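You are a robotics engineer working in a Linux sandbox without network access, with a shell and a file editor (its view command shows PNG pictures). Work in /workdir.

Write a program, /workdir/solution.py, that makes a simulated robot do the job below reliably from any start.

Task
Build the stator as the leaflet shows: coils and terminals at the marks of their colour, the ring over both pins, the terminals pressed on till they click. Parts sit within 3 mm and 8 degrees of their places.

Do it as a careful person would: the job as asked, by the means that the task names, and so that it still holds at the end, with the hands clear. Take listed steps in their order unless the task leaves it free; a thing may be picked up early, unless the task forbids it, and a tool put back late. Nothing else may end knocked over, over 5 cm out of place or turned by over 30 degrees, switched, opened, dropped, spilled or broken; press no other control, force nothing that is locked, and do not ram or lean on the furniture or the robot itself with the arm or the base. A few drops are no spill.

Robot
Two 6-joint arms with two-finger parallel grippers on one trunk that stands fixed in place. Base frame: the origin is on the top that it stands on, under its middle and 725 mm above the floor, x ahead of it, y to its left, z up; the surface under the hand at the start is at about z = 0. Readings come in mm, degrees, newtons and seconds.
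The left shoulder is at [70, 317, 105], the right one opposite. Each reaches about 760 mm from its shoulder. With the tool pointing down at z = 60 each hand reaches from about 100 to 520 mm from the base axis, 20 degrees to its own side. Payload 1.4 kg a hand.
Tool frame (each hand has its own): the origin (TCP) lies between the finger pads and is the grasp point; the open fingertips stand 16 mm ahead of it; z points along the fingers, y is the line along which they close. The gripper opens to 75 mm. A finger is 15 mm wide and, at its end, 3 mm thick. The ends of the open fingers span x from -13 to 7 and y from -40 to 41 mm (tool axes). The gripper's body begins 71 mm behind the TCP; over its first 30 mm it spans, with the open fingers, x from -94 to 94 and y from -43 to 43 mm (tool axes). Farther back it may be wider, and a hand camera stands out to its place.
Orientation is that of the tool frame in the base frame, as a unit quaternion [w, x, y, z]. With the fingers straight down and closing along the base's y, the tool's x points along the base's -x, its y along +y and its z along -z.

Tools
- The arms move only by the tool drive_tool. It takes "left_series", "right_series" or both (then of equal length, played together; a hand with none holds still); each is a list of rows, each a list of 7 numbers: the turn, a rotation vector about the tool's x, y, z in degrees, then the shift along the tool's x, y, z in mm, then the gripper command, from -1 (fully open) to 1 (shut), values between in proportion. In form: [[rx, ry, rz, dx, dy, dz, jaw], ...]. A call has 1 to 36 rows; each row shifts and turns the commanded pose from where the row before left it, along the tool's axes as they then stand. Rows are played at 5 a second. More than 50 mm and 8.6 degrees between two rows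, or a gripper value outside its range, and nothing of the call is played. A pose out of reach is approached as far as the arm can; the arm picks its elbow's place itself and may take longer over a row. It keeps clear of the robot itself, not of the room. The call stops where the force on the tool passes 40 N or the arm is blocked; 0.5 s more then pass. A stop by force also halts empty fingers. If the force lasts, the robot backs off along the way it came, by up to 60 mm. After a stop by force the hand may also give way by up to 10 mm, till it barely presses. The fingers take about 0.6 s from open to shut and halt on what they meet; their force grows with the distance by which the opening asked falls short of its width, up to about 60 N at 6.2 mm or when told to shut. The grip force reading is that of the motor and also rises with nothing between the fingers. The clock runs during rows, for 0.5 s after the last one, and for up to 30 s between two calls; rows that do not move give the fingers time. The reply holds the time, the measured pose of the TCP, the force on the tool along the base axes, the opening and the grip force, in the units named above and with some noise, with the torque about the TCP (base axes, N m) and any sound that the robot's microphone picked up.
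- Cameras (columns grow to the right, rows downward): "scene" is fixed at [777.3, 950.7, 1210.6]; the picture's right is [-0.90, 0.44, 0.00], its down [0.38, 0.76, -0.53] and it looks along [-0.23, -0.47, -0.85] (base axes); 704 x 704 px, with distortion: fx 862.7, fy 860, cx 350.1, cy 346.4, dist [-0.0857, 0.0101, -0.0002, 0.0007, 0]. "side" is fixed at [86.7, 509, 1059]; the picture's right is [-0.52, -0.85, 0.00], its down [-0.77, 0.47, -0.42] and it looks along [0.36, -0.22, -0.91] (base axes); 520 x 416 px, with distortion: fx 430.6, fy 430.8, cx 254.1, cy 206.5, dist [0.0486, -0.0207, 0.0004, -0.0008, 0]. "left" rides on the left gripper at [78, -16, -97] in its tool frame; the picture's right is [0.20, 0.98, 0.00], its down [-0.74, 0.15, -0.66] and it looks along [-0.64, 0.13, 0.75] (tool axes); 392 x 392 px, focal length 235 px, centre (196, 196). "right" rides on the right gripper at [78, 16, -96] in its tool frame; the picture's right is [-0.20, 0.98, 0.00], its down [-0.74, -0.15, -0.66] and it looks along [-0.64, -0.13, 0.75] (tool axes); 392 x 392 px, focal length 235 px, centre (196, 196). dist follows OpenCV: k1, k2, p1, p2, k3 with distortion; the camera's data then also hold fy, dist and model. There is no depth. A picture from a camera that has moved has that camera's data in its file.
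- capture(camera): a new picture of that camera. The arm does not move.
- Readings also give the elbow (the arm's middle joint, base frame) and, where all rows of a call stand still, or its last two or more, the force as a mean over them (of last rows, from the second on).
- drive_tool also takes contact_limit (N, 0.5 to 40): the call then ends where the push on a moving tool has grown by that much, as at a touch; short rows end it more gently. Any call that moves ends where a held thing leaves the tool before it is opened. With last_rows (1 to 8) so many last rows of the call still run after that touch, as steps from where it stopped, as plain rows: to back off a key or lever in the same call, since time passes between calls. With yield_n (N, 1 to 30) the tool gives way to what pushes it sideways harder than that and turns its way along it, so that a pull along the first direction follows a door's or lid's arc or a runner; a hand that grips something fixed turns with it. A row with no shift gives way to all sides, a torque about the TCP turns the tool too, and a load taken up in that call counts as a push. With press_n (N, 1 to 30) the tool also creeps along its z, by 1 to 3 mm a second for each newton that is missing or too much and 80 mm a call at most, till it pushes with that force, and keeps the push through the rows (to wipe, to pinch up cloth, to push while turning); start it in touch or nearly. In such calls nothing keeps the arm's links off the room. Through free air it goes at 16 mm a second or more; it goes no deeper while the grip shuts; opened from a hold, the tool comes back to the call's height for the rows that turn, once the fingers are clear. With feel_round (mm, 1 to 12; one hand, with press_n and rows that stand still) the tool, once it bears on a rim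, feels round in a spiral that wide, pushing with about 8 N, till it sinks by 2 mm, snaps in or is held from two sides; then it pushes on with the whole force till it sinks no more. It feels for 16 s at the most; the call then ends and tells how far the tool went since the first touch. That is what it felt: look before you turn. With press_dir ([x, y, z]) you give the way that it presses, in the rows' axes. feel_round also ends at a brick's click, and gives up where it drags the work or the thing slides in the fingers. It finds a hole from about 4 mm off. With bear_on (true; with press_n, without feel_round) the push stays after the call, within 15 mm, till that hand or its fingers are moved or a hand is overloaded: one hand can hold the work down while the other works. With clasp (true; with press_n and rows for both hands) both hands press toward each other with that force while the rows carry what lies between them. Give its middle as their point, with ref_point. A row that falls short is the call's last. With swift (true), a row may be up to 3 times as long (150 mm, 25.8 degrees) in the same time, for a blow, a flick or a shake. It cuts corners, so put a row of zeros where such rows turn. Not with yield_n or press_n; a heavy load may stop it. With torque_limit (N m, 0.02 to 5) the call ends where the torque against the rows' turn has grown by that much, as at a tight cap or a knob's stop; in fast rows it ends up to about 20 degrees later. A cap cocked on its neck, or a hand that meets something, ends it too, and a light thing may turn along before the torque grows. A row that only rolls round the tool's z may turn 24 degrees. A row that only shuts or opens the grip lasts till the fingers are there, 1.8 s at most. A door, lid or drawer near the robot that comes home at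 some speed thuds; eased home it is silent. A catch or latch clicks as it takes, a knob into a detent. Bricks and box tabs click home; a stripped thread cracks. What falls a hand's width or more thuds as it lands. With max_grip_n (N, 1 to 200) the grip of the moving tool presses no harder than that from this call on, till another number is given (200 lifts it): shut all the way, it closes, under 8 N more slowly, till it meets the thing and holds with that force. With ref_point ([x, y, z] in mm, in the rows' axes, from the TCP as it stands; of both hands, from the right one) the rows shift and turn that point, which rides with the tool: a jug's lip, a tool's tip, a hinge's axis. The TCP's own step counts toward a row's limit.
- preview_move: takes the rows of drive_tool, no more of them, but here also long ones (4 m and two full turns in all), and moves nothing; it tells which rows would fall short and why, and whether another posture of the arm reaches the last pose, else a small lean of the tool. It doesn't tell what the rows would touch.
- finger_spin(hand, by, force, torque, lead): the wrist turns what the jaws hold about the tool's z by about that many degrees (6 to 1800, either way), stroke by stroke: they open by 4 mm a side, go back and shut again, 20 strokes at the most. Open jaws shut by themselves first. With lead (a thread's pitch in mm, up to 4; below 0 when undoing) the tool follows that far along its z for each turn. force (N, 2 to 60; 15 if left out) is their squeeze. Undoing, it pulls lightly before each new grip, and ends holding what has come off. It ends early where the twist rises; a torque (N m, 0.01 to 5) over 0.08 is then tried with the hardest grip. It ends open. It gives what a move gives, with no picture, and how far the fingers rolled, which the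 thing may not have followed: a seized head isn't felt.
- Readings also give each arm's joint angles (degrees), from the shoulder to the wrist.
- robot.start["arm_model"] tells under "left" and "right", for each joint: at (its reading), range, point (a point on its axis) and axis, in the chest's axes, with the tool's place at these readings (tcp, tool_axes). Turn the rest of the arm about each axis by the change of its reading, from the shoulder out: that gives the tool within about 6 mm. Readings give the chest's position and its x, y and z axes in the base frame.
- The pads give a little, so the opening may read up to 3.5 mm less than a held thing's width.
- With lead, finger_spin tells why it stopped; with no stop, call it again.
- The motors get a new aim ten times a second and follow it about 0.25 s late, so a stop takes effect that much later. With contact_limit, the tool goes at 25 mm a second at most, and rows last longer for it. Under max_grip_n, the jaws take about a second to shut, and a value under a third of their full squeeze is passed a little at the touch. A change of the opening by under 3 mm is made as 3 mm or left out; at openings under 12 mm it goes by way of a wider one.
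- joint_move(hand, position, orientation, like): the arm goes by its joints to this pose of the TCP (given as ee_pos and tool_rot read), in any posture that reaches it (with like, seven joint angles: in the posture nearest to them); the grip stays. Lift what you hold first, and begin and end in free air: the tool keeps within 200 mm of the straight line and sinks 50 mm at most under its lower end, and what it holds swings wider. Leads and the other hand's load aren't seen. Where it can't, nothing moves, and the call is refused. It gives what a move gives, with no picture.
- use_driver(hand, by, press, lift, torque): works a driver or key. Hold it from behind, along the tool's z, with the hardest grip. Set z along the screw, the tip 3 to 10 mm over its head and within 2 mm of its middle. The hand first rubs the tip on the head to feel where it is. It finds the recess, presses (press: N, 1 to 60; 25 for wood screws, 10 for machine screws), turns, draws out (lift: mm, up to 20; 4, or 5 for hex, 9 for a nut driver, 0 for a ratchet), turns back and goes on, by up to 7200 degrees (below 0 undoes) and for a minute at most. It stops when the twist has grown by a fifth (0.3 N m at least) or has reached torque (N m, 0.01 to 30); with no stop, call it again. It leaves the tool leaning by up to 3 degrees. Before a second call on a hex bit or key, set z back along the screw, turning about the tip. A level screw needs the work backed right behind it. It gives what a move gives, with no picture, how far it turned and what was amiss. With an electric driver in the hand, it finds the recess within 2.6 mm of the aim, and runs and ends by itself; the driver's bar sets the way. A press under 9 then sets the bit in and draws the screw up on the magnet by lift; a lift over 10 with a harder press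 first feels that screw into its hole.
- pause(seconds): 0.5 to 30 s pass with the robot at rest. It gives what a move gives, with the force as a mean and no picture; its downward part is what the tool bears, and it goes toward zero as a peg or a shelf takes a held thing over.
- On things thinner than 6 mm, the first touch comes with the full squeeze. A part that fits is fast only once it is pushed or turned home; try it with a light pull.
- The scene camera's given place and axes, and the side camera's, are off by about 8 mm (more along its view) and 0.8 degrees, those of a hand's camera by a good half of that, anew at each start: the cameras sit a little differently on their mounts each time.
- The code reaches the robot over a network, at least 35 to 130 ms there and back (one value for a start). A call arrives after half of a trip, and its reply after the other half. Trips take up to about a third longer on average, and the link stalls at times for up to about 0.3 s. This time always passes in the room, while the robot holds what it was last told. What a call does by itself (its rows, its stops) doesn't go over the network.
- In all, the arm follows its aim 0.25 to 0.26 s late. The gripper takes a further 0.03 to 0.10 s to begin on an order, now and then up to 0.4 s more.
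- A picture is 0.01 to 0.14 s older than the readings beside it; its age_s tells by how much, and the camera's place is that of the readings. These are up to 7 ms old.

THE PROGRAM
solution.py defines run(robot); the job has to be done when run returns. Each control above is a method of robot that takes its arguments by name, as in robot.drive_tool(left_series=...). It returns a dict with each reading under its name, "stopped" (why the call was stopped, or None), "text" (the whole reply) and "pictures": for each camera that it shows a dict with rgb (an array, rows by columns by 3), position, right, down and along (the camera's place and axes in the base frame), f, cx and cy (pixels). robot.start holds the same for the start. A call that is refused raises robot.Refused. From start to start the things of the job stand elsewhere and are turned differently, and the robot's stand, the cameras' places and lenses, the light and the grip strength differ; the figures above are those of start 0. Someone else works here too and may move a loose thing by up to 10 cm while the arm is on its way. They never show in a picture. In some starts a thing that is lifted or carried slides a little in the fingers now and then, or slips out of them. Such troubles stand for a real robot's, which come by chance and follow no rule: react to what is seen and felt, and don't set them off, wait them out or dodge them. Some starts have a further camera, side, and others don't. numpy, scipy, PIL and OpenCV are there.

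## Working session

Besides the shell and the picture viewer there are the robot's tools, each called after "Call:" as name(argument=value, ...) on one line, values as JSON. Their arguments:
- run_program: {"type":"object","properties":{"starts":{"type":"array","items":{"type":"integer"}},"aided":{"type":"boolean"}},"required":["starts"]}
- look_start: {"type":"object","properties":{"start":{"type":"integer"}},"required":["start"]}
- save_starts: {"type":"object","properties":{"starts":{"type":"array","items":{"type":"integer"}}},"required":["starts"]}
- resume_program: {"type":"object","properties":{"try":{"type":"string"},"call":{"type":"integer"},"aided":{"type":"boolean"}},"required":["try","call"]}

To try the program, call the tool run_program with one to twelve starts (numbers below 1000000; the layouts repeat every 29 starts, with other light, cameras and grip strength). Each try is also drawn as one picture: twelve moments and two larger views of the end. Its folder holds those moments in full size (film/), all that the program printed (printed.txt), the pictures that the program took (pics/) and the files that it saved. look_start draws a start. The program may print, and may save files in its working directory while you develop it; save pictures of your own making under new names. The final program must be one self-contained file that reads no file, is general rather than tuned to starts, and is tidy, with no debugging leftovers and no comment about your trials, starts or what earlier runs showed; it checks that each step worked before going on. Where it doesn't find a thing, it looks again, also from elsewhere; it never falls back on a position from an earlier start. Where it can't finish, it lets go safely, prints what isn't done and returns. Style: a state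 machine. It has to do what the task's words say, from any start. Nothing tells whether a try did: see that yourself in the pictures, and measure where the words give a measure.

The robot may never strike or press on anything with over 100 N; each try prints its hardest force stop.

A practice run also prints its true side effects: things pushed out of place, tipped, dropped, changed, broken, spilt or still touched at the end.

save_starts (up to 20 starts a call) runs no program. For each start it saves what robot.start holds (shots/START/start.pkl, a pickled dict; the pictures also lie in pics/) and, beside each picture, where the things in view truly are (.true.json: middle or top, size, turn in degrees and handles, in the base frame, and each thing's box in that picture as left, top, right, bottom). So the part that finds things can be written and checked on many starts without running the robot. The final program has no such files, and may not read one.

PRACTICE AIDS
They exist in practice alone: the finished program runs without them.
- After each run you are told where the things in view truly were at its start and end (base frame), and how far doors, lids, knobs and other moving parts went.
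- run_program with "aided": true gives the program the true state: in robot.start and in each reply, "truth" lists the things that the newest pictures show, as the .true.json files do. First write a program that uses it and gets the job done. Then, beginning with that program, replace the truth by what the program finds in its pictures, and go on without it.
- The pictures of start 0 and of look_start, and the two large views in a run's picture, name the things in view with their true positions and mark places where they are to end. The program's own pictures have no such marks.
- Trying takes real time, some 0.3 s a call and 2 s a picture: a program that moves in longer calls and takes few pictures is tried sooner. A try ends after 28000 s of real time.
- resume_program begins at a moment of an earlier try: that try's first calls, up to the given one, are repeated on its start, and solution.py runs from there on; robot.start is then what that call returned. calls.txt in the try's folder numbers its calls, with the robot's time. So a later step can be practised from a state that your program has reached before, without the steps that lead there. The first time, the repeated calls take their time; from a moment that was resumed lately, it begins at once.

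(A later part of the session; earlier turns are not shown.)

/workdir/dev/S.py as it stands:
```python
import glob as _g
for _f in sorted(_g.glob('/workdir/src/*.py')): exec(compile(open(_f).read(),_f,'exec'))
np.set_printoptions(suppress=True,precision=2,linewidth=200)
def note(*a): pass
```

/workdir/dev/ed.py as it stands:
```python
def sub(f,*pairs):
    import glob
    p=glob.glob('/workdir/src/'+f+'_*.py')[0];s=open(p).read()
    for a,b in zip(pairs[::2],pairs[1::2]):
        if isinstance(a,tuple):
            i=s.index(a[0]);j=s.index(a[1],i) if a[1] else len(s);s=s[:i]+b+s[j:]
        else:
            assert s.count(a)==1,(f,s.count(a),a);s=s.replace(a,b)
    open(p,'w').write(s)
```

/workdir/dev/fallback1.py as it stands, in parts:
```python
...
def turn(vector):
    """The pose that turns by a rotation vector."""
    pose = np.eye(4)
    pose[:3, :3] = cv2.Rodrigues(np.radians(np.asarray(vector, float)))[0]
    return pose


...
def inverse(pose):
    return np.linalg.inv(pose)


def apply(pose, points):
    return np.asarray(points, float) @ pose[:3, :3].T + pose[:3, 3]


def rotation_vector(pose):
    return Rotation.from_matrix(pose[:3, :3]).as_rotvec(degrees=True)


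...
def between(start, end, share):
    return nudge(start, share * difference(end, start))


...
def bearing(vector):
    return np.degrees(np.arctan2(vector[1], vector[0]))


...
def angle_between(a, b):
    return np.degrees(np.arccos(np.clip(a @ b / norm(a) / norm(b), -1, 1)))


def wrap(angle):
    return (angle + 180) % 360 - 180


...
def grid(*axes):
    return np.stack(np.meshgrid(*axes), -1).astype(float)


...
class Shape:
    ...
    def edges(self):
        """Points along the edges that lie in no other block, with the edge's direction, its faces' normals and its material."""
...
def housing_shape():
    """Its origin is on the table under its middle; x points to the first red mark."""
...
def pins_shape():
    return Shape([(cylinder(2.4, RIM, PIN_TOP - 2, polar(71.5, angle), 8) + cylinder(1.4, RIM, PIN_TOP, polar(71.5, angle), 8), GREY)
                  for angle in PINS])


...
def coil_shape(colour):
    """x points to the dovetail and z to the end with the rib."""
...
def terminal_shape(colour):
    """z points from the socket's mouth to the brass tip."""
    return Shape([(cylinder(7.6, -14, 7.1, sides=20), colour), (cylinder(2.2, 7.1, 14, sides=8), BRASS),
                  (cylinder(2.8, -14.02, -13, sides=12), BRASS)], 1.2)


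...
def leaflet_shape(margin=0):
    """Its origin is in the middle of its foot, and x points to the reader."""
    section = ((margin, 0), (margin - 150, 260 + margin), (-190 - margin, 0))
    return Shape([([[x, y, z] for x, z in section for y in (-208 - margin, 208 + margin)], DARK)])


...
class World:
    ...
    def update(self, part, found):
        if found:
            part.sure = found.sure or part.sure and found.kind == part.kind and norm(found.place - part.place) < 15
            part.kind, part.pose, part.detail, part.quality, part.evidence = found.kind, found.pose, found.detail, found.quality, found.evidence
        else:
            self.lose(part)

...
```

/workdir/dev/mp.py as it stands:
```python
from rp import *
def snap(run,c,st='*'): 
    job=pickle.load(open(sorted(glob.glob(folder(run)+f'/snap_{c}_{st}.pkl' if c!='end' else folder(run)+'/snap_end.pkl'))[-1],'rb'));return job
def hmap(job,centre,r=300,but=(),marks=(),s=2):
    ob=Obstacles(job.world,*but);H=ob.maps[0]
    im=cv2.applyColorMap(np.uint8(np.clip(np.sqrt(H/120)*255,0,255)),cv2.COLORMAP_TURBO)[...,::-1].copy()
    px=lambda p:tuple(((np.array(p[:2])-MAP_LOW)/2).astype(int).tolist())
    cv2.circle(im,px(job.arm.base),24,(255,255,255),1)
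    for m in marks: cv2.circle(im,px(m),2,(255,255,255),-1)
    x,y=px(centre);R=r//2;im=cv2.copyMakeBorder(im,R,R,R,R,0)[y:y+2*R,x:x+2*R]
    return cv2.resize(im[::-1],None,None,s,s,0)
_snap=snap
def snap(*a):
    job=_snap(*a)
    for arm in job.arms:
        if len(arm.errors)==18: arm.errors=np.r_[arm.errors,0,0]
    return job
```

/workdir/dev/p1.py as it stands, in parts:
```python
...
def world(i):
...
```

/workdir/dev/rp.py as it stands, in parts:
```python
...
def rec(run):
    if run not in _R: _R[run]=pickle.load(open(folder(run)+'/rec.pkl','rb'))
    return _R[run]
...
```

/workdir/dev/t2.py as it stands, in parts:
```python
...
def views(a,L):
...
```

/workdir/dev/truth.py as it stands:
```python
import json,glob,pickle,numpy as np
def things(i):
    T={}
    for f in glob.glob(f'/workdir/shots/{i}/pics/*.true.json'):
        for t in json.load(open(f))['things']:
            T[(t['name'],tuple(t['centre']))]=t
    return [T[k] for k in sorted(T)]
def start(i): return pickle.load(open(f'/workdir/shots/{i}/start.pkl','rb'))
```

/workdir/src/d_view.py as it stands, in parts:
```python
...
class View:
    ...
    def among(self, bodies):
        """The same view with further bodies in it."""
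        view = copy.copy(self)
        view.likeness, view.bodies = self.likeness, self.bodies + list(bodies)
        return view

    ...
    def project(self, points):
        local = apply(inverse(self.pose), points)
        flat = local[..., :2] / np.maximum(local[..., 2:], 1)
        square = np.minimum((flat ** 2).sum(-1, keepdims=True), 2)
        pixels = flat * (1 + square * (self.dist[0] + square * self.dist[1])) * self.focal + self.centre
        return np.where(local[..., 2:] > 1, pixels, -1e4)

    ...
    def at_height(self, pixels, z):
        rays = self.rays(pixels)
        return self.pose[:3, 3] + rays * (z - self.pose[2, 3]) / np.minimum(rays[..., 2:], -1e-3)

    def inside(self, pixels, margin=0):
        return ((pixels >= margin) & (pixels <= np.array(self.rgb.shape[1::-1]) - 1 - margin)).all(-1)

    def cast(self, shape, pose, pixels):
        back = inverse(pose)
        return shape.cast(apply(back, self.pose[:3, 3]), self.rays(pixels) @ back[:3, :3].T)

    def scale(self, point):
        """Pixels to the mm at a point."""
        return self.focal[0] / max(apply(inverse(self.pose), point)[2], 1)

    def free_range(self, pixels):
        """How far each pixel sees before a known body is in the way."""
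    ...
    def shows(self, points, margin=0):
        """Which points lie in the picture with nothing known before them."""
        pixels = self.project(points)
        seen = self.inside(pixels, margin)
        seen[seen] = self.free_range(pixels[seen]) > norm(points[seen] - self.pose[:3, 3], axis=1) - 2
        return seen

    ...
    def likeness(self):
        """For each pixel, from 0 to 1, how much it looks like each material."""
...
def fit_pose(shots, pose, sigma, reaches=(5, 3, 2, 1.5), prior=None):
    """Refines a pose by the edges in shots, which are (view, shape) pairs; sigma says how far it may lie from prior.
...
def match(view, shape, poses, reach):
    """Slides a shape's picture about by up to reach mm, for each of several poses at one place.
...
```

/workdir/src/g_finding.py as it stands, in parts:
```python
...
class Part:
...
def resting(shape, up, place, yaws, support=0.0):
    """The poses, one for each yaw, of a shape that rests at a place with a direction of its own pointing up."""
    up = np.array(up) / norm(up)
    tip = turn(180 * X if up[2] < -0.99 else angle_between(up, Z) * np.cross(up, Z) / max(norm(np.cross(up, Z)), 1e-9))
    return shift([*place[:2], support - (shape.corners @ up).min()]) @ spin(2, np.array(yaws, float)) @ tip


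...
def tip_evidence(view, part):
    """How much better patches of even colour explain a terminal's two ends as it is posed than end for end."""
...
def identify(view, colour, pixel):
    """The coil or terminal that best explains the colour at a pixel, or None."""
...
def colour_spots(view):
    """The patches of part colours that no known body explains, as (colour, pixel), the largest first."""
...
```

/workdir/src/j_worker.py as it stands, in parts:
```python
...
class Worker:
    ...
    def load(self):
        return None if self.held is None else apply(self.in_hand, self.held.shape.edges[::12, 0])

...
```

Call:
run_program(starts=[32,37,42,64], aided=true)

```text
start 32: the program ran to its end; ended at 570 s after 482 calls; force stops 0; side effects: none; picture: runs/030_start32/film.png
truly, at the start (base frame, mm): red coil middle [281.0, -66.0, 31.0], turned -88.0 degrees; red coil middle [386.0, -473.0, 31.0], turned -76.0 degrees; yellow coil middle [283.0, -136.0, 31.0], turned -88.0 degrees; yellow coil middle [290.0, -498.0, 31.0], turned -76.0 degrees; blue coil middle [231.0, -67.0, 31.0], turned -88.0 degrees; blue coil middle [404.0, -541.0, 31.0], turned -76.0 degrees; red coil middle [151.0, -456.0, 26.0], turned -168.0 degrees; red coil middle [233.0, -137.0, 31.0], turned -88.0 degrees; yellow coil middle [355.0, -554.0, 31.0], turned -76.0 degrees; yellow coil middle [427.0, -44.0, 26.0], turned 89.0 degrees; blue coil middle [338.0, -486.0, 31.0], turned -76.0 degrees; blue coil middle [426.0, -151.0, 26.0], turned 1.0 degrees; connection ring middle [363.0, 209.0, 13.0], turned -81.0 degrees; red terminal middle [63.0, -544.0, 8.0], turned -1.0 degrees; yellow terminal middle [339.0, -717.0, 8.0], turned 30.0 degrees; blue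 terminal middle [403.0, -659.0, 8.0], turned 11.0 degrees
truly, at the end (base frame, mm): red coil middle [189.0, -534.0, 23.0], turned 153.0 degrees; red coil middle [244.0, 84.0, 13.0], turned 5.0 degrees; yellow coil middle [222.0, -565.0, 26.0], turned 141.0 degrees; yellow coil middle [236.0, -608.0, 18.0], turned 73.0 degrees; blue coil middle [203.0, 24.0, 18.0], turned -166.0 degrees; blue coil middle [404.0, -541.0, 31.0], turned -76.0 degrees; red coil middle [151.0, -456.0, 26.0], turned -168.0 degrees; red coil middle [241.0, -438.0, 18.0], turned -37.0 degrees; yellow coil middle [355.0, -554.0, 31.0], turned -76.0 degrees; yellow coil middle [427.0, -44.0, 26.0], turned 89.0 degrees; blue coil middle [349.0, 87.0, 18.0], turned 17.0 degrees; blue coil middle [426.0, -151.0, 26.0], turned 1.0 degrees; connection ring middle [363.0, 209.0, 13.0], turned -81.0 degrees; red terminal middle [107.0, -619.0, 7.0], turned -170.0 degrees; yellow terminal middle [339.0, -717.0, 8.0], turned 30.0 degrees; blue terminal middle [150.0, -691.0, 14.0], turned 177.0 degrees

start 37: the program ran to its end; ended at 586 s after 488 calls; force stops 0; side effects: none; picture: runs/030_start37/film.png
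truly, at the start (base frame, mm): red coil middle [484.0, 466.0, 31.0], turned -125.0 degrees; red coil middle [410.0, 37.0, 26.0], turned 100.0 degrees; yellow coil middle [444.0, 409.0, 31.0], turned -125.0 degrees; yellow coil middle [131.0, 149.0, 31.0], turned -137.0 degrees; blue coil middle [443.0, 495.0, 31.0], turned -125.0 degrees; blue coil middle [331.0, -46.0, 26.0], turned -22.0 degrees; red coil middle [31.0, 118.0, 26.0], turned 51.0 degrees; red coil middle [403.0, 438.0, 31.0], turned -125.0 degrees; yellow coil middle [114.0, 64.0, 31.0], turned -137.0 degrees; yellow coil middle [610.0, 382.0, 26.0], turned -46.0 degrees; blue coil middle [165.0, 112.0, 31.0], turned -137.0 degrees; blue coil middle [537.0, 380.0, 27.0], turned 129.0 degrees; connection ring middle [672.0, 568.0, 13.0], turned -34.0 degrees; red terminal middle [-33.0, 116.0, 8.0], turned 45.0 degrees; yellow terminal middle [67.0, -102.0, 8.0], turned -7.0 degrees; blue terminal middle [240.0, -26.0, 8.0], turned 157.0 degrees
truly, at the end (base frame, mm): red coil middle [484.0, 467.0, 31.0], turned -125.0 degrees; red coil middle [323.0, 361.0, 13.0], turned 171.0 degrees; yellow coil middle [328.0, 423.0, 18.0], turned -167.0 degrees; yellow coil middle [131.0, 149.0, 31.0], turned -137.0 degrees; blue coil middle [248.0, 419.0, 13.0], turned -134.0 degrees; blue coil middle [344.0, -89.0, 18.0], turned 129.0 degrees; red coil middle [31.0, 118.0, 26.0], turned 51.0 degrees; red coil middle [240.0, 356.0, 18.0], turned -94.0 degrees; yellow coil middle [248.0, 19.0, 18.0], turned 79.0 degrees; yellow coil middle [610.0, 382.0, 26.0], turned -46.0 degrees; blue coil middle [173.0, -68.0, 18.0], turned 155.0 degrees; blue coil middle [537.0, 380.0, 27.0], turned 130.0 degrees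; connection ring middle [672.0, 568.0, 13.0], turned -34.0 degrees; red terminal middle [-33.0, 116.0, 8.0], turned 45.0 degrees; yellow terminal middle [351.0, 345.0, 8.0], turned -52.0 degrees; blue terminal middle [344.0, -9.0, 8.0], turned -49.0 degrees

start 42: the program ran to its end; ended at 589 s after 482 calls; force stops 0; side effects: none; picture: runs/030_start42/film.png
truly, at the start (base frame, mm): red coil middle [197.0, -32.0, 31.0], turned -45.0 degrees; red coil middle [487.0, -260.0, 27.0], turned -26.0 degrees; yellow coil middle [247.0, -82.0, 31.0], turned -45.0 degrees; yellow coil middle [334.0, -360.0, 26.0], turned -133.0 degrees; blue coil middle [101.0, -125.0, 18.0], turned 33.0 degrees; blue coil middle [584.0, -282.0, 26.0], turned -7.0 degrees; red coil middle [235.0, -437.0, 26.0], turned 74.0 degrees; red coil middle [158.0, -263.0, 26.0], turned 61.0 degrees; yellow coil middle [518.0, -398.0, 31.0], turned -45.0 degrees; yellow coil middle [233.0, 3.0, 31.0], turned -45.0 degrees; blue coil middle [432.0, -307.0, 27.0], turned 138.0 degrees; blue coil middle [282.0, -47.0, 31.0], turned -45.0 degrees; connection ring middle [105.0, 125.0, 13.0], turned -20.0 degrees; red terminal middle [427.0, -578.0, 8.0], turned -161.0 degrees; yellow terminal middle [616.0, -463.0, 8.0], turned -21.0 degrees; blue terminal middle [578.0, -487.0, 8.0], turned -101.0 degrees
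truly, at the end (base frame, mm): red coil middle [323.0, -549.0, 18.0], turned 147.0 degrees; red coil middle [487.0, -260.0, 27.0], turned -26.0 degrees; yellow coil middle [269.0, -411.0, 18.0], turned -149.0 degrees; yellow coil middle [286.0, -308.0, 13.0], turned -52.0 degrees; blue coil middle [47.0, -72.0, 18.0], turned 92.0 degrees; blue coil middle [584.0, -282.0, 26.0], turned -7.0 degrees; red coil middle [222.0, 175.0, 18.0], turned 108.0 degrees; red coil middle [158.0, -263.0, 26.0], turned 61.0 degrees; yellow coil middle [518.0, -398.0, 31.0], turned -45.0 degrees; yellow coil middle [328.0, -413.0, 13.0], turned -114.0 degrees; blue coil middle [124.0, 50.0, 18.0], turned 118.0 degrees; blue coil middle [410.0, -448.0, 13.0], turned -73.0 degrees; connection ring middle [104.0, 130.0, 13.0], turned -19.0 degrees; red terminal middle [412.0, -514.0, 8.0], turned 148.0 degrees; yellow terminal middle [616.0, -463.0, 8.0], turned -21.0 degrees; blue terminal middle [469.0, -520.0, 8.0], turned 70.0 degrees

start 64: the program ran to its end; ended at 487 s after 383 calls; force stops 0; side effects: none; picture: runs/030_start64/film.png
truly, at the start (base frame, mm): red coil middle [193.0, 101.0, 31.0], turned 45.0 degrees; red coil middle [454.0, 433.0, 31.0], turned 45.0 degrees; yellow coil middle [242.0, 150.0, 31.0], turned 45.0 degrees; yellow coil middle [517.0, 186.0, 26.0], turned 25.0 degrees; blue coil middle [228.0, 65.0, 31.0], turned 45.0 degrees; blue coil middle [504.0, 483.0, 31.0], turned 45.0 degrees; red coil middle [640.0, 356.0, 26.0], turned -90.0 degrees; red coil middle [342.0, 50.0, 26.0], turned -105.0 degrees; yellow coil middle [539.0, 447.0, 31.0], turned 45.0 degrees; yellow coil middle [126.0, 207.0, 26.0],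 turned 117.0 degrees; blue coil middle [490.0, 398.0, 31.0], turned 45.0 degrees; blue coil middle [187.0, 276.0, 26.0], turned 25.0 degrees; connection ring middle [174.0, -118.0, 13.0], turned 108.0 degrees; red terminal middle [684.0, 394.0, 8.0], turned 180.0 degrees; yellow terminal middle [628.0, 471.0, 8.0], turned -174.0 degrees; blue terminal middle [420.0, 532.0, 8.0], turned 176.0 degrees
truly, at the end (base frame, mm): red coil middle [404.0, 44.0, 18.0], turned 78.0 degrees; red coil middle [361.0, 513.0, 18.0], turned 178.0 degrees; yellow coil middle [356.0, -9.0, 23.0], turned 70.0 degrees; yellow coil middle [264.0, 449.0, 18.0], turned -151.0 degrees; blue coil middle [475.0, 67.0, 13.0], turned 47.0 degrees; blue coil middle [504.0, 483.0, 31.0], turned 45.0 degrees; red coil middle [640.0, 356.0, 26.0], turned -90.0 degrees; red coil middle [451.0, 118.0, 18.0], turned -13.0 degrees; yellow coil middle [539.0, 447.0, 31.0], turned 45.0 degrees; yellow coil middle [126.0, 207.0, 26.0], turned 117.0 degrees; blue coil middle [387.0, 111.0, 13.0], turned 100.0 degrees; blue coil middle [187.0, 276.0, 26.0], turned 25.0 degrees; connection ring middle [174.0, -118.0, 13.0], turned 108.0 degrees; red terminal middle [684.0, 394.0, 8.0], turned 180.0 degrees; yellow terminal middle [628.0, 471.0, 8.0], turned -174.0 degrees; blue terminal middle [495.0, 575.0, 8.0], turned 91.0 degrees
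```

```bash
cd /workdir/dev; grep -h -E 'dropped|trouble|Trace|Error' ../runs/030_start32/log.txt ../runs/030_start64/log.txt | cut -c1-220; grep -h -c -E 'trouble' ../runs/030*/log.txt
```

```text
[85 132s p25] dropped {'name': 'yellow coil', 'centre': [236.0, -608.0, 18.0], 'size': [35.0, 33.0, 51.0], 'yaw': 73.0, 'tilt': 90, 'foot_top_z': [-6.0, 41.0]}
[130 182s p36] dropped {'name': 'red coil', 'centre': [195.0, -537.0, 23.0], 'size': [35.0, 33.0, 51.0], 'yaw': 149.0, 'tilt': 34, 'foot_top_z': [-8.0, 54.0]}
[175 227s p47] dropped {'name': 'blue coil', 'centre': [203.0, 24.0, 18.0], 'size': [35.0, 33.0, 51.0], 'yaw': -166.0, 'tilt': 90, 'foot_top_z': [-6.0, 41.0]}
[219 271s p58] dropped {'name': 'blue coil', 'centre': [349.0, 87.0, 18.0], 'size': [35.0, 33.0, 51.0], 'yaw': 17.0, 'tilt': 90, 'foot_top_z': [0.0, 35.0]}
[264 322s p69] dropped {'name': 'yellow coil', 'centre': [222.0, -565.0, 26.0], 'size': [35.0, 33.0, 51.0], 'yaw': 141.0, 'tilt': 0, 'foot_top_z': [0.0, 51.0]}
[309 366s p80] dropped {'name': 'red coil', 'centre': [241.0, -438.0, 18.0], 'size': [35.0, 33.0, 51.0], 'yaw': -37.0, 'tilt': 90, 'foot_top_z': [0.0, 35.0]}
[354 416s p91] dropped {'name': 'red coil', 'centre': [244.0, 84.0, 13.0], 'size': [35.0, 33.0, 51.0], 'yaw': 5.0, 'tilt': 90, 'foot_top_z': [-7.0, 33.0]}
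[407 481s p104] dropped {'name': 'red terminal', 'centre': [107.0, -619.0, 7.0], 'size': [15.0, 15.0, 28.0], 'yaw': -170.0, 'tilt': 90, 'foot_top_z': [-3.0, 18.0]}
[461 549s p117] dropped {'name': 'blue terminal', 'centre': [150.0, -691.0, 14.0], 'size': [15.0, 15.0, 28.0], 'yaw': 177.0, 'tilt': 0, 'foot_top_z': [0.0, 28.0]}
[82 144s p24] dropped {'name': 'blue coil', 'centre': [475.0, 67.0, 13.0], 'size': [35.0, 33.0, 51.0], 'yaw': 47.0, 'tilt': 90, 'foot_top_z': [-7.0, 33.0]}
[126 183s p35] dropped {'name': 'red coil', 'centre': [451.0, 118.0, 18.0], 'size': [35.0, 33.0, 51.0], 'yaw': -13.0, 'tilt': 90, 'foot_top_z': [0.0, 35.0]}
[171 230s p46] dropped {'name': 'yellow coil', 'centre': [356.0, -9.0, 23.0], 'size': [35.0, 33.0, 51.0], 'yaw': 70.0, 'tilt': 34, 'foot_top_z': [-8.0, 54.0]}
[216 275s p57] dropped {'name': 'red coil', 'centre': [404.0, 44.0, 18.0], 'size': [35.0, 33.0, 51.0], 'yaw': 78.0, 'tilt': 90, 'foot_top_z': [-6.0, 41.0]}
[262 328s p68] dropped {'name': 'red coil', 'centre': [361.0, 513.0, 18.0], 'size': [35.0, 33.0, 51.0], 'yaw': 178.0, 'tilt': 90, 'foot_top_z': [0.0, 35.0]}
[306 373s p79] dropped {'name': 'blue coil', 'centre': [387.0, 111.0, 13.0], 'size': [35.0, 33.0, 51.0], 'yaw': 100.0, 'tilt': 90, 'foot_top_z': [-7.0, 33.0]}
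[351 445s p90] dropped {'name': 'yellow coil', 'centre': [264.0, 449.0, 18.0], 'size': [35.0, 33.0, 51.0], 'yaw': -151.0, 'tilt': 90, 'foot_top_z': [-6.0, 41.0]}
[378 470s p99] trouble the blue terminal isn't where it was
0
0
0
1
```

```bash
cd /workdir/dev && grep -h dropped ../runs/030*/log.txt | sed -E "s/.*name': '([a-z]+) ([a-z]+)', 'centre': \[[^,]*,[^,]*, ([0-9.]*)\].*tilt': ([0-9]*), 'foot_top_z': (.*)\}/\2 \3 \4 \5/" | sort | uniq -c; cat > x.py <<'E'
from S import *
for sh,coms in ((coil_shape(0),[[0,0,0],[2,0,-1]]),(terminal_shape(0),[[0,0,-2.5]])):
  h=ConvexHull(sh.corners)
  eq=np.unique(h.equations.round(3)+0.0,axis=0)
  for com in coms:
    print('com',com)
    for e in eq:
        p=np.array(com)-(e[:3]@com+e[3])*e[:3]
        oth=eq[norm(eq-e,axis=1)>1e-2]
        m=(oth[:,:3]@p+oth[:,3]).max()
        if m<0.3 and e[1]>=0 and (sh is coil_shape(0) or abs(e[2])>0.01): print((-e[:3]).round(2),'h %.1f margin %.1f'%(-e[3],m))
E
python3 x.py
```

```text
      7 coil 13.0 90 [-7.0, 33.0]
      8 coil 18.0 90 [-6.0, 41.0]
     10 coil 18.0 90 [0.0, 35.0]
      2 coil 23.0 34 [-8.0, 54.0]
      1 coil 26.0 0 [0.0, 51.0]
      1 terminal 14.0 0 [0.0, 28.0]
      1 terminal 7.0 90 [-3.0, 18.0]
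      1 terminal 8.0 89 [-1.0, 17.0]
      2 terminal 8.0 89 [-3.0, 18.0]
      1 terminal 8.0 90 [-3.0, 18.0]
com [0, 0, 0]
[ 1. -0. -0.] h 17.5 margin -3.1
[ 0.28 -0.96  0.01] h 13.5 margin 0.2
[ 0.28 -0.96 -0.01] h 13.5 margin 0.2
[ 0.27 -0.96 -0.  ] h 13.3 margin -0.2
[ 0.22 -0.98 -0.  ] h 13.6 margin 0.3
[-0. -0.  1.] h 25.5 margin -2.4
[-0. -0. -1.] h 25.5 margin -2.8
[-0.58 -0.    0.82] h 23.2 margin -3.8
[-0.68 -0.   -0.74] h 21.6 margin -2.9
[-0.83 -0.55 -0.  ] h 17.7 margin -2.8
[-1. -0. -0.] h 17.5 margin -3.1
com [2, 0, -1]
[ 1. -0. -0.] h 17.5 margin -3.4
[ 0.28 -0.96  0.01] h 13.5 margin 0.2
[ 0.28 -0.96 -0.01] h 13.5 margin 0.2
[ 0.27 -0.96 -0.  ] h 13.3 margin -0.2
[ 0.22 -0.98 -0.  ] h 13.6 margin 0.2
[-0. -0.  1.] h 25.5 margin -1.2
[-0. -0. -1.] h 25.5 margin -1.4
[-0.58 -0.    0.82] h 23.2 margin -3.2
[-0.68 -0.   -0.74] h 21.6 margin -1.3
[-0.83 -0.55 -0.  ] h 17.7 margin -2.2
[-1. -0. -0.] h 17.5 margin -3.1
com [0, 0, -2.5]
[ 0. -0.  1.] h 14.0 margin 0.0
[ 0. -0.  1.] h 14.0 margin 0.0
[ 0. -0.  1.] h 14.0 margin 0.0
[ 0. -0.  1.] h 14.0 margin 0.0
[ 0. -0.  1.] h 14.0 margin 0.0
[ 0. -0.  1.] h 14.0 margin 0.0
[ 0. -0.  1.] h 14.0 margin 0.0
[-0. -0.  1.] h 14.0 margin -0.0
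[-0. -0. -1.] h 14.0 margin -1.6
[-0. -0.  1.] h 14.0 margin 0.0
[-0. -0.  1.] h 14.0 margin 0.0
[-0. -0.  1.] h 14.0 margin 0.0
[-0. -0.  1.] h 14.0 margin 0.0
[-0. -0.  1.] h 14.0 margin 0.0
[-0. -0.  1.] h 14.0 margin 0.0
[-0. -0.  1.] h 14.0 margin 0.0
```

```bash
cd /workdir/dev && python3 - <<'E'
from ed import sub
sub('g','''RESTS = {"coil": ([Z], [X, -X, [0.26, 0.97, 0], [0.26, -0.97, 0], [-0.83, 0.55, 0], [-0.83, -0.55, 0], -Z]),
''','''RESTS = {"coil": ([Z], [X, -X, [0.26, 0.97, 0], [0.26, -0.97, 0], [-0.83, 0.55, 0], [-0.83, -0.55, 0], [-0.58, 0, 0.82], -Z, [-0.68, 0, -0.74]]),
''')
E
cat > ds.py <<'E'
"""ds.py RUN : labels the loose parts in the hand views of a run -> ds_RUN.pkl"""
from mp import *
from truth import things
COL={'red':RED,'yellow':YELLOW,'blue':BLUE}
def label(run):
    L=rec(run);job=snap(run,'end');arm=job.arm;V=views(arm,L);caps=[(i,x) for i,x in enumerate(L) if x[0]=='capture'];H=job.world.housing
    fixed=[(housing_shape(),H),(pins_shape(),H),(leaflet_shape(6),job.world.leaflet)]
    objs={}
    for p,(i,x) in enumerate(caps,1):
        if x[1]['camera']!=arm.side: continue
        T=x[2]['truth'];T=T['things'] if isinstance(T,dict) else T
        for t in T:
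            c,kind=t['name'].split()[:2]
            if kind not in('coil','terminal') or t['centre'][2]>40: continue
            key=next((k for k in objs if k[:2]==(kind,COL[c]) and norm(np.array(k[2])-t['centre'])<2.5 and abs(wrap(k[3]-t['yaw']))<5),(kind,COL[c],tuple(t['centre']),t['yaw'],t['tilt']))
            objs.setdefault(key,[]).append(p)
    out=[]
    for key,ps in objs.items():
        kind,col,c,yaw,tilt=key;c=np.array(c);sh=Part(kind,col,None).shape
        ps=[p for p in ps if V[p].scale(c)>0.55 and V[p].shows(c+np.array([[0,0,0],[12,0,0],[-12,0,0],[0,12,0],[0,-12,0.]]),12).sum()>=3]
        best=sorted([p for p in ps if V[p].shows(c+np.array([[0,0,0],[25,0,0],[-25,0,0],[0,25,0],[0,-25,0.]]),12).all()],key=lambda p:-V[p].scale(c))[:4]
        if len(best)<2 or V[best[0]].scale(c)<0.9: continue
        if kind=='coil':
            ups=[u for g in RESTS[kind] for u in g if abs(angle_between(np.array(u,float),Z)-tilt)<12 and (tilt<12 or abs(resting(sh,u,c,[0])[0,2,3]-c[2])<2.5)]
            if not ups: continue
            yaws=lambda u:[yaw] if tilt<12 else range(0,360,15)
            poses=np.vstack([resting(sh,u,c,yaws(u),c[2]-25.5 if tilt<12 else 0) for u in ups])
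        else: poses=resting(sh,Z,c,[0]) if tilt<20 else resting(sh,X,c,range(0,360,15))
        sc=np.zeros(len(poses));pp=[]
        for p in best:
            M=match(V[p].among(fixed),sh,poses,20);M=[next(m for m in M if np.allclose(m[1][:3,:3],q[:3,:3])) for q in poses];sc+=[m[0] for m in M];pp.append([m[1][:3,3] for m in M])
        res=[]
        for k in np.argsort(-sc)[:5]:
            q=poses[k].copy();q[:3,3]=np.median(np.array(pp)[:,k],0)
            F=[fit_pose([(V[p].among(fixed),sh)],q,(4,4,1,0.5,0.5,8),(4,2.5,1.5)) for p in best]
            res.append((sum(f[1]*f[2] for f in F),sc[k],between(F[0][0],F[1][0],0.5)))
        _,s,pose=max(res,key=lambda r:r[0]**0.5*r[1])
        if kind=='terminal' and tilt>20 and sum(tip_evidence(V[p],Part(kind,col,fit_pose([(V[p],sh)],pose,(3,3,1,.5,.5,3))[0])) for p in best)<0: pose=pose@END_FOR_END
        if tilt>12 or kind=='terminal': print(run,kind,col,c,yaw,tilt,'|',pose[:3,3].round(),pose[2,:3].round(2),[round(wrap(bearing(pose[:3,k])-yaw)) for k in range(3)],len(ps),[round(r[0]) for r in res],flush=True)
        out.append((kind,col,pose,ps,key))
    pickle.dump(out,open(f'/workdir/dev/ds_{run}.pkl','wb'))
if __name__=='__main__':
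    for r in sys.argv[1:]: label(r)
E
(python3 ds.py 030_start32 030_start37 > x.out 2>&1 &) ; python3 ds.py 030_start42 030_start64 | cut -c10-; sleep 5; cut -c10- x.out
```

```text
42 terminal 0 [ 427. -578.    8.] -161.0 90 | [ 435. -588.    7.] [ 1. -0.  0.] [1, 88, 178] 20 [190, 177, 185, 177, 199]
42 terminal 1 [ 616. -463.    8.] -21.0 90 | [ 627. -477.    8.] [ 1. -0. -0.] [177, 89, 179] 12 [159, 169, 175, 168, 84]
42 terminal 2 [ 578. -487.    8.] -101.0 90 | [ 589. -501.    7.] [ 1. -0.  0.] [3, 88, 178] 11 [145, 144, 139, 140, 127]
42 coil 2 [ 47. -72.  18.] 92.0 90 | [ 64. -77.  17.] [-1.  0. -0.] [-105, -155, 115] 7 [228, 144, 25, 210, 23]
42 coil 0 [ 323. -549.   18.] 147.0 90 | [ 332. -555.   18.] [-0.84  0.55 -0.  ] [-1, -1, -91] 33 [511, 692, 692, 486, 513]
42 coil 2 [ 410. -448.   13.] -73.0 90 | [ 421. -458.   12.] [ 0.26 -0.97  0.  ] [-1, -1, 89] 45 [834, 604, 374, 316, 210]
42 coil 1 [ 286. -308.   13.] -52.0 90 | [ 298. -315.   13.] [ 0.26 -0.97 -0.  ] [-1, -1, 89] 23 [686, 915, 908, 681, 49]
42 coil 1 [ 269. -411.   18.] -149.0 90 | [ 280. -419.   18.] [-0.84  0.54  0.  ] [-1, -1, -91] 25 [794, 590, 605, 786, 259]
42 coil 1 [ 328. -413.   13.] -114.0 90 | [ 339. -420.   13.] [0.25 0.97 0.  ] [-2, 178, -92] 23 [759, 589, 765, 579, 270]
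42 coil 2 [124.  50.  18.] 118.0 90 | [143.  44.  17.] [-1. -0.  0.] [-60, 56, -34] 10 [135, 125, 78, 356, 70]
42 coil 0 [222. 175.  18.] 108.0 90 | [245. 168.  17.] [-1.   -0.01 -0.01] [-148, 89, -1] 8 [725, 496, 730, 125, 88]
42 terminal 0 [ 412. -514.    8.] 148.0 89 | [ 422. -524.    7.] [ 1. -0.  0.] [-85, 3, 93] 19 [255, 205, 254, 217, 185]
42 terminal 2 [ 469. -520.    8.] 70.0 89 | [ 478. -532.    7.] [1. 0. 0.] [-98, 0, 90] 9 [142, 131, 145, 136, 111]
64 terminal 0 [684. 394.   8.] 180.0 90 | [692. 395.   8.] [1. 0. 0.] [128, -91, -1] 11 [73, 80, 58, 73, 58]
64 terminal 1 [628. 471.   8.] -174.0 90 | [636. 472.   8.] [-1. -0. -0.] [180, 88, -2] 16 [197, 197, 199, 197, 163]
64 terminal 2 [420. 532.   8.] 176.0 90 | [435. 534.   7.] [1. 0. 0.] [-2, 93, -177] 19 [121, 116, 113, 107, 98]
64 coil 2 [475.  67.  13.] 47.0 90 | [489.  67.  14.] [ 0.25  0.97 -0.  ] [0, -179, -90] 36 [306, 220, 253, 189, 163]
64 coil 0 [451. 118.  18.] -13.0 90 | [466. 118.  17.] [-1. -0.  0.] [-64, 39, -51] 28 [341, 236, 341, 193, 66]
64 coil 1 [356.  -9.  23.] 70.0 34 | [371.  -7.  23.] [-0.57 -0.    0.82] [0, 90, 0] 16 [320, 315, 141, 19, 13]
64 coil 0 [404.  44.  18.] 78.0 90 | [420.  46.  18.] [-0.83  0.55 -0.  ] [0, -1, -90] 16 [222, 303, 302, 176, 104]
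64 coil 0 [361. 513.  18.] 178.0 90 | [377. 515.  18.] [-1. -0.  0.] [-135, 31, -59] 18 [281, 155, 64, 95, 34]
64 coil 2 [387. 111.  13.] 100.0 90 | [402. 113.  13.] [0.25 0.97 0.  ] [0, 180, -90] 9 [330, 260, 327, 262, 131]
64 coil 1 [264. 449.  18.] -151.0 90 | [280. 452.  18.] [-0.84  0.55  0.  ] [0, 0, -90] 8 [343, 286, 342, 276, 167]
32 terminal 1 [ 339. -717.    8.] 30.0 90 | [ 360. -719.    8.] [ 1.  0. -0.] [-158, 90, 180] 15 [134, 130, 120, 125, 102]
32 terminal 2 [ 403. -659.    8.] 11.0 90 | [ 424. -658.    8.] [ 1.  0. -0.] [-177, 90, -180] 11 [100, 93, 54, 24, 7]
32 terminal 0 [  63. -544.    8.] -1.0 90 | [  84. -545.    7.] [ 1. -0.  0.] [0, 89, 179] 14 [187, 152, 166, 149, 18]
32 coil 1 [ 236. -608.   18.] 73.0 90 | [ 255. -608.   20.] [-0.84  0.55 -0.  ] [1, 0, -90] 41 [539, 352, 366, 361, 28]
32 coil 0 [ 195. -537.   23.] 149.0 34 | [ 216. -537.   24.] [-0.57  0.    0.82] [0, 90, 0] 8 [478, 437, 402, 18, 12]
32 coil 2 [203.  24.  18.] -166.0 90 | [220.  24.  18.] [-0.83 -0.55  0.  ] [0, 180, 90] 17 [354, 266, 223, 348, 39]
32 coil 2 [349.  87.  18.] 17.0 90 | [367.  89.  18.] [-1.  0. -0.] [158, 90, 0] 12 [266, 168, 43, 178, 27]
32 coil 0 [ 189. -534.   23.] 153.0 34 | [ 208. -534.   24.] [-0.57  0.    0.82] [0, 90, -1] 20 [515, 506, 184, 45, 16]
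32 coil 0 [ 241. -438.   18.] -37.0 90 | [ 260. -437.   18.] [ 1.  0. -0.] [174, 35, 125] 9 [474, 271, 398, 200, 205]
32 coil 0 [244.  84.  13.] 5.0 90 | [261.  86.  13.] [ 0.25 -0.97 -0.  ] [1, 0, 91] 8 [685, 521, 684, 526, 141]
32 terminal 0 [ 107. -619.    7.] -170.0 90 | [ 127. -619.    8.] [1. 0. 0.] [71, -179, -89] 17 [199, 195, 191, 185, 120]
32 terminal 2 [ 150. -691.   14.] 177.0 0 | [ 169. -691.   14.] [-0. -0.  1.] [-177, -87, -127] 9 [109]
37 terminal 1 [  67. -102.    8.] -7.0 90 | [  44. -104.    8.] [1. 0. 0.] [-26, 89, 179] 9 [153, 154, 170, 169, 41]
37 terminal 2 [240. -26.   8.] 157.0 90 | [221. -32.   8.] [ 1.  0. -0.] [179, 88, 178] 36 [110, 118, 108, 100, 69]
37 coil 0 [235. 363.  18.] 160.0 90 | [222. 359.  18.] [-1.  0.  0.] [-101, -77, -167] 6 [314, 311, 209, 208, 34]
37 coil 1 [328. 423.  18.] -167.0 90 | [315. 417.  19.] [-1.  0. -0.] [-2, -17, -107] 30 [515, 363, 515, 341, 52]
37 coil 0 [240. 357.  18.] -10.0 90 | [226. 352.  18.] [-1. -0.  0.] [-59, 88, -2] 6 [255, 168, 255, 169, 38]
37 coil 1 [248.  19.  18.] 79.0 90 | [230.  14.  17.] [-0.83 -0.55  0.  ] [-1, 179, 89] 39 [427, 339, 328, 209, 247]
37 coil 2 [248. 419.  13.] -134.0 90 | [235. 415.  13.] [ 0.25  0.97 -0.  ] [-1, 180, -91] 22 [404, 277, 107, 202, 177]
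37 coil 0 [240. 356.  18.] -94.0 90 | [226. 352.  18.] [-1. -0. -0.] [-50, 168, 78] 23 [402, 279, 33, 208, 59]
37 coil 0 [323. 360.  13.] 171.0 90 | [309. 355.  13.] [0.25 0.97 0.  ] [0, 179, -90] 18 [395, 393, 249, 184, 15]
37 coil 2 [173. -68.  18.] 155.0 90 | [152. -71.  18.] [1. 0. 0.] [144, -123, -33] 20 [276, 145, 208, 88, 23]
37 coil 2 [344. -89.  18.] 129.0 90 | [324. -95.  17.] [-0.83  0.56 -0.  ] [-1, -1, -91] 17 [273, 175, 271, 146, 18]
37 terminal 2 [344.  -9.   8.] -49.0 90 | [325. -15.   7.] [1. 0. 0.] [87, 179, -91] 9 [104, 107, 103, 105, 51]
37 terminal 1 [351. 345.   8.] -52.0 89 | [336. 339.   8.] [ 1. -0.  0.] [119, -180, -90] 9 [119, 117, 111, 113, 64]
```

```bash
cd /workdir/dev && cat > ds2.py <<'E'
"""candidates with features"""
from mp import *
def cases(run,step=1):
    D=pickle.load(open(f'/workdir/dev/ds_{run}.pkl','rb'));L=rec(run);job=snap(run,'end');V=views(job.arm,L);H=job.world.housing
    fixed=[(housing_shape(),H),(pins_shape(),H),(leaflet_shape(6),job.world.leaflet)]
    for n,(kind,col,pose,ps,key) in enumerate(D):
        sh=Part(kind,col,None).shape
        ps=[p for p in ps if V[p].scale(pose[:3,3])>0.7 and (V[p].pose[:3,3]-pose[:3,3])[2]>0.4*norm(V[p].pose[:3,3]-pose[:3,3])]
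        ok=[]
        for p in ps:
            oth=[(Part(k,c,None).shape,q) for m,(k,c,q,pp,_) in enumerate(D) if m!=n and p in pp and norm(q[:3,3]-pose[:3,3])>20]
            v=V[p].among(fixed+oth)
            if v.shows(apply(pose,sh.edges[::8,0]),4).mean()>0.9: ok.append((p,v))
        if kind=='coil' and key[4]<12: ok=ok[::max(1,len(ok)//3)][:3]
        else: ok=ok[::max(1,len(ok)//8)][:9]
        for p,v in ok[::step]:
            q=match(v,sh,[pose],4)[0][1];q=fit_pose([(v,sh)],q,(3,3,1,.7,.7,2),(3,2,1.5))[0]
            yield (run,n,p),v,Part(kind,col,q)
def right(f,t):
    if f is None or f.kind!=t.kind or norm(f.place-t.place)>9: return False
    if t.kind=='terminal': return min(angle_between(f.pose[:3,2],s*t.pose[:3,2]) for s in(1,-1))<15
    return min(norm(rotation_vector(f.pose@inverse(t.pose@turn(a*X)))) for a in (0,180))<12
def spot_of(v,t):
    c=v.project(t.place);S_=[s for s in colour_spots(v) if s[0]==t.colour and norm(s[1]-c)<30*v.scale(t.place)]
    return S_[0][1] if S_ else None
def region(view,shape,pose,colour):
    sc=view.scale(pose[:3,3]);span=np.arange(-45,45.1,1.0)*sc
    px=(view.project(pose[:3,3])+grid(span,span)).reshape(-1,2);px=px[view.inside(px)]
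    px=px[view.free_range(px)>norm(pose[:3,3]-view.pose[:3,3])]
    r,m,_=view.cast(shape,pose,px);c,rw=px.round().astype(int).T;Lk=view.likeness[rw,c]
    return np.array([[(m==k).sum(),*Lk[m==k][:,[colour,COPPER,GREY,BRASS,TABLE]].sum(0)] for k in (colour,COPPER,GREY,BRASS,NOTHING)])
if __name__=='__main__':
  for run in sys.argv[1:]:
    out=[]
    for key,v,t in cases(run):
        pixel=spot_of(v,t);rows=[]
        if pixel is not None:
            found=[]
            for rarity,kind in itertools.product((0,1),('terminal','coil')):
                shape=Part(kind,t.colour,None).shape
                for up in RESTS[kind][rarity]:
                    lift=2*(kind=='coil');height=resting(shape,up,(0,0),[0],lift)[0,2,3]
                    poses=resting(shape,up,v.at_height(pixel,height),[0] if kind=='terminal' and up[2] else range(0,360,15),lift)
                    M=match(v,shape,poses,(0.6 if kind=='terminal' else 0.8)*shape.radius)
                    other=next((i for i in M if norm(rotation_vector(i[1]@inverse(M[0][1])))>100),None)
                    found+=[(i[0],rarity,Part(kind,t.colour,i[1])) for i in (M[0],other) if i]
            for s,rar,c in found:
                pose,share,length=fit_pose([(v,c.shape)],c.pose,(6,6,3,1.5,1.5,12),(4,2.5,1.5));f=replace(c,pose=pose)
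                rows.append(dict(kind=c.kind,match=s,rar=rar,share=share,length=length,scale=v.scale(f.place),reg=region(v,c.shape,pose,t.colour),right=right(f,t),pose=pose,low=apply(pose,c.shape.corners)[:,2].min()))
        out.append((key,t,rows,right(identify(v,t.colour,pixel),t) if pixel is not None else None))
    pickle.dump(out,open(f'/workdir/dev/dc_{run}.pkl','wb'));print(run,len(out),sum(o[3] is None for o in out),sum(bool(o[3]) for o in out),sum(any(r['right'] for r in o[2]) for o in out),flush=True)
E
(python3 ds2.py 030_start32 030_start37 > x.out 2>&1 &) ; time python3 ds2.py 030_start42 030_start64; sleep 20; cat x.out
```

```text
030_start42 144 0 138 142
Still running in the background as job /tmp/bash_jobs.1000/d2c98c913564 (pid 8225).
```

```bash
cd /workdir/dev && cat /tmp/bash_jobs.1000/d2c98c913564/std*; cat x.out; cat > ds3.py <<'E'
from S import *
import pickle,glob
D=[o for f in sorted(glob.glob('/workdir/dev/dc_*.pkl')) for o in pickle.load(open(f,'rb'))]
def F(r):
    g=r['reg'];A=g[:4,0];own=np.array([g[0,1],g[1,2],g[2,3],g[3,4]])
    f=dict(edge=r['length']*r['share']/r['scale'],length=r['length']/r['scale'],share=r['share'],agree=g[0,1]/(g[0,0]+3),table=g[:4,5].sum(),area=A.sum(),own=own,A=A,spill=g[4,1]+g[4,2])
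    f['q']=f['edge']*f['agree']
    f['region']=(np.array([1,.6,.4,.6])*(2*own-.8*A)).sum()
    f['iou']=own.sum()/(A.sum()+f['spill']+1)
    return f
for o in D:
    for r in o[2]: r.update(F(r))
def test(name,score,show=False):
    bad=[]
    for key,t,rows,old in D:
        if any(r['right'] for r in rows):
            b=max(rows,key=score)
            if not b['right']: bad.append((key,t,b,max((r for r in rows if r['right']),key=score)))
    print(name,len(bad),'of',len(D))
    if show:
        for key,t,b,g in bad: print('  ',key,t,t.pose[2,:3].round(1),'->',b['kind'],b['pose'][2,:3].round(1),round(norm(rotation_vector(b['pose']@inverse(t.pose)))),*['%s %.2f/%.2f'%(k,b[k],g[k]) for k in('edge','agree','region','iou','table','low')])
if __name__=='__main__':
    print('old wrong',sum(not o[3] for o in D),'no right candidate',sum(not any(r['right'] for r in o[2]) for o in D))
    test('q',lambda r:r['q']);test('match',lambda r:r['match']);test('region',lambda r:r['region']);test('iou',lambda r:r['iou'])
    test('region-table',lambda r:r['region']-r['table'])
    for k in (2,4,8): test('iou^k*edge %d'%k,lambda r:r['iou']**k*r['edge'])
    for k in (2,4,8): test('region+k*edge %d'%k,lambda r:r['region']-r['table']+k*r['edge'])
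    test('x',lambda r:r['iou']**4*r['edge'],True)
E
python3 ds3.py
```

```text
real	10m6.432s
user	9m58.769s
sys	0m1.060s
030_start42 144 0 138 142
030_start64 113 0 100 113
030_start32 134 0 128 134
030_start37 131 1 127 128
030_start32 134 0 128 134
030_start37 131 1 127 128
old wrong 29 no right candidate 5
q 3 of 522
match 24 of 522
region 12 of 522
iou 12 of 522
region-table 7 of 522
iou^k*edge 2 2 of 522
iou^k*edge 4 2 of 522
iou^k*edge 8 4 of 522
region+k*edge 2 3 of 522
region+k*edge 4 3 of 522
region+k*edge 8 3 of 522
x 2 of 522
   ('030_start64', 3, 33) yellow coil [ 0. -0.  1.] -> coil [ 0. -0.  1.] 155 edge 41.73/30.55 agree 0.83/0.70 region 743.66/684.96 iou 0.66/0.68 table 220.06/103.69 low 0.70/0.04
   ('030_start64', 9, 10) blue coil [-0. -0.  1.] -> coil [ 0. -0. -1.] 180 edge 21.53/19.44 agree 0.46/0.44 region 526.96/261.68 iou 0.66/0.54 table 0.00/0.00 low 1.76/1.76
```

```bash
cd /workdir/dev && cat > x.py <<'E'
from ds3 import *
import collections
G=collections.defaultdict(list);rk=[]
for key,t,rows,old in D:
    R=[r for r in rows if r['right']]
    if not R: print('none',key,t,t.pose[2,:3].round(1));continue
    b=max(rows,key=lambda r:r['iou']**2*r['edge'])
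    if not b['right']: continue
    top=max(r['match'] for r in rows if r['kind']==b['kind']);rk.append((b['match']/top,sum(r['match']>b['match'] for r in rows if r['kind']==b['kind'])))
    W=[r for r in rows if not r['right']];w=max(r['iou']**2*r['edge'] for r in W)
    G[t.kind,tuple(abs(t.pose[2,:3]).round(1)) if t.kind=='coil' else round(abs(t.pose[2,2]))].append([b['length'],b['share'],b['agree'],b['iou'],b['table']/b['area'],b['q'],b['iou']**2*b['edge']/w])
print('length share agree iou table q margin')
for k,v in G.items():
    if len(v)>5: print(k[0],np.array(k[1]),len(v),*[np.percentile(v,p,axis=0).round(2) for p in (2,15,50)],sep='\n   ')
rk=np.array(rk);print(np.percentile(rk[:,0],[0,1,2,5,10]),np.percentile(rk[:,1],[100,99,98,95,90]))
E
python3 x.py
```

```text
none ('030_start37', 1, 7) red coil [-0.  0.  1.]
none ('030_start37', 2, 29) yellow coil [-0.  0.  1.]
none ('030_start37', 10, 52) blue coil [-0. -0.  1.]
none ('030_start42', 0, 9) red coil [-0.  0.  1.]
none ('030_start42', 9, 9) blue coil [0. 0. 1.]
length share agree iou table q margin
coil
   [0. 0. 1.]
   121
   [109.82   0.28   0.58   0.57   0.    25.86   2.22]
   [139.47   0.36   0.71   0.71   0.    37.59   4.57]
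   [197.22   0.47   0.82   0.8    0.    76.15   7.98]
terminal
   0
   129
   [35.38  0.42  0.66  0.54  0.   13.16  2.38]
   [43.45  0.49  0.82  0.73  0.   19.8   6.14]
   [55.97  0.62  0.94  0.83  0.02 30.74 16.53]
coil
   [0.8 0.5 0. ]
   39
   [167.02   0.31   0.53   0.63   0.    42.96   2.  ]
   [196.59   0.36   0.79   0.78   0.    61.09   2.59]
   [238.     0.45   0.88   0.84   0.01  89.06   3.69]
coil
   [0.8 0.6 0. ]
   31
   [153.08   0.28   0.63   0.67   0.01  27.45   1.71]
   [171.05   0.31   0.66   0.74   0.01  36.78   2.37]
   [204.31   0.38   0.76   0.8    0.02  60.19   4.28]
coil
   [0.6 0.  0.8]
   26
   [116.1    0.31   0.67   0.71   0.    32.19   6.69]
   [148.77   0.34   0.72   0.72   0.01  40.3    8.82]
   [180.01   0.4    0.83   0.79   0.01  54.36  16.24]
coil
   [1. 0. 0.]
   91
   [130.17   0.22   0.58   0.65   0.    18.53   1.91]
   [156.55   0.26   0.63   0.72   0.    27.21   3.35]
   [194.04   0.35   0.75   0.81   0.01  50.06   6.82]
coil
   [0.2 1.  0. ]
   32
   [127.63   0.24   0.39   0.66   0.    13.15   3.82]
   [151.04   0.3    0.52   0.71   0.    27.01   4.73]
   [205.67   0.37   0.72   0.78   0.02  58.75   7.44]
terminal
   1
   9
   [18.24  0.36  0.69  0.59  0.    5.39  2.77]
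   [22.66  0.4   0.83  0.69  0.    6.76  5.87]
   [25.96  0.44  0.87  0.76  0.01  8.8  10.04]
coil
   [0.3 1.  0. ]
   37
   [115.6    0.21   0.32   0.62   0.     8.01   3.39]
   [156.84   0.29   0.61   0.72   0.    30.05   3.97]
   [272.73   0.49   0.82   0.8    0.02 113.21   5.76]
[0.53 0.81 0.85 0.92 0.98] [6.   2.86 2.   1.   1.  ]
```

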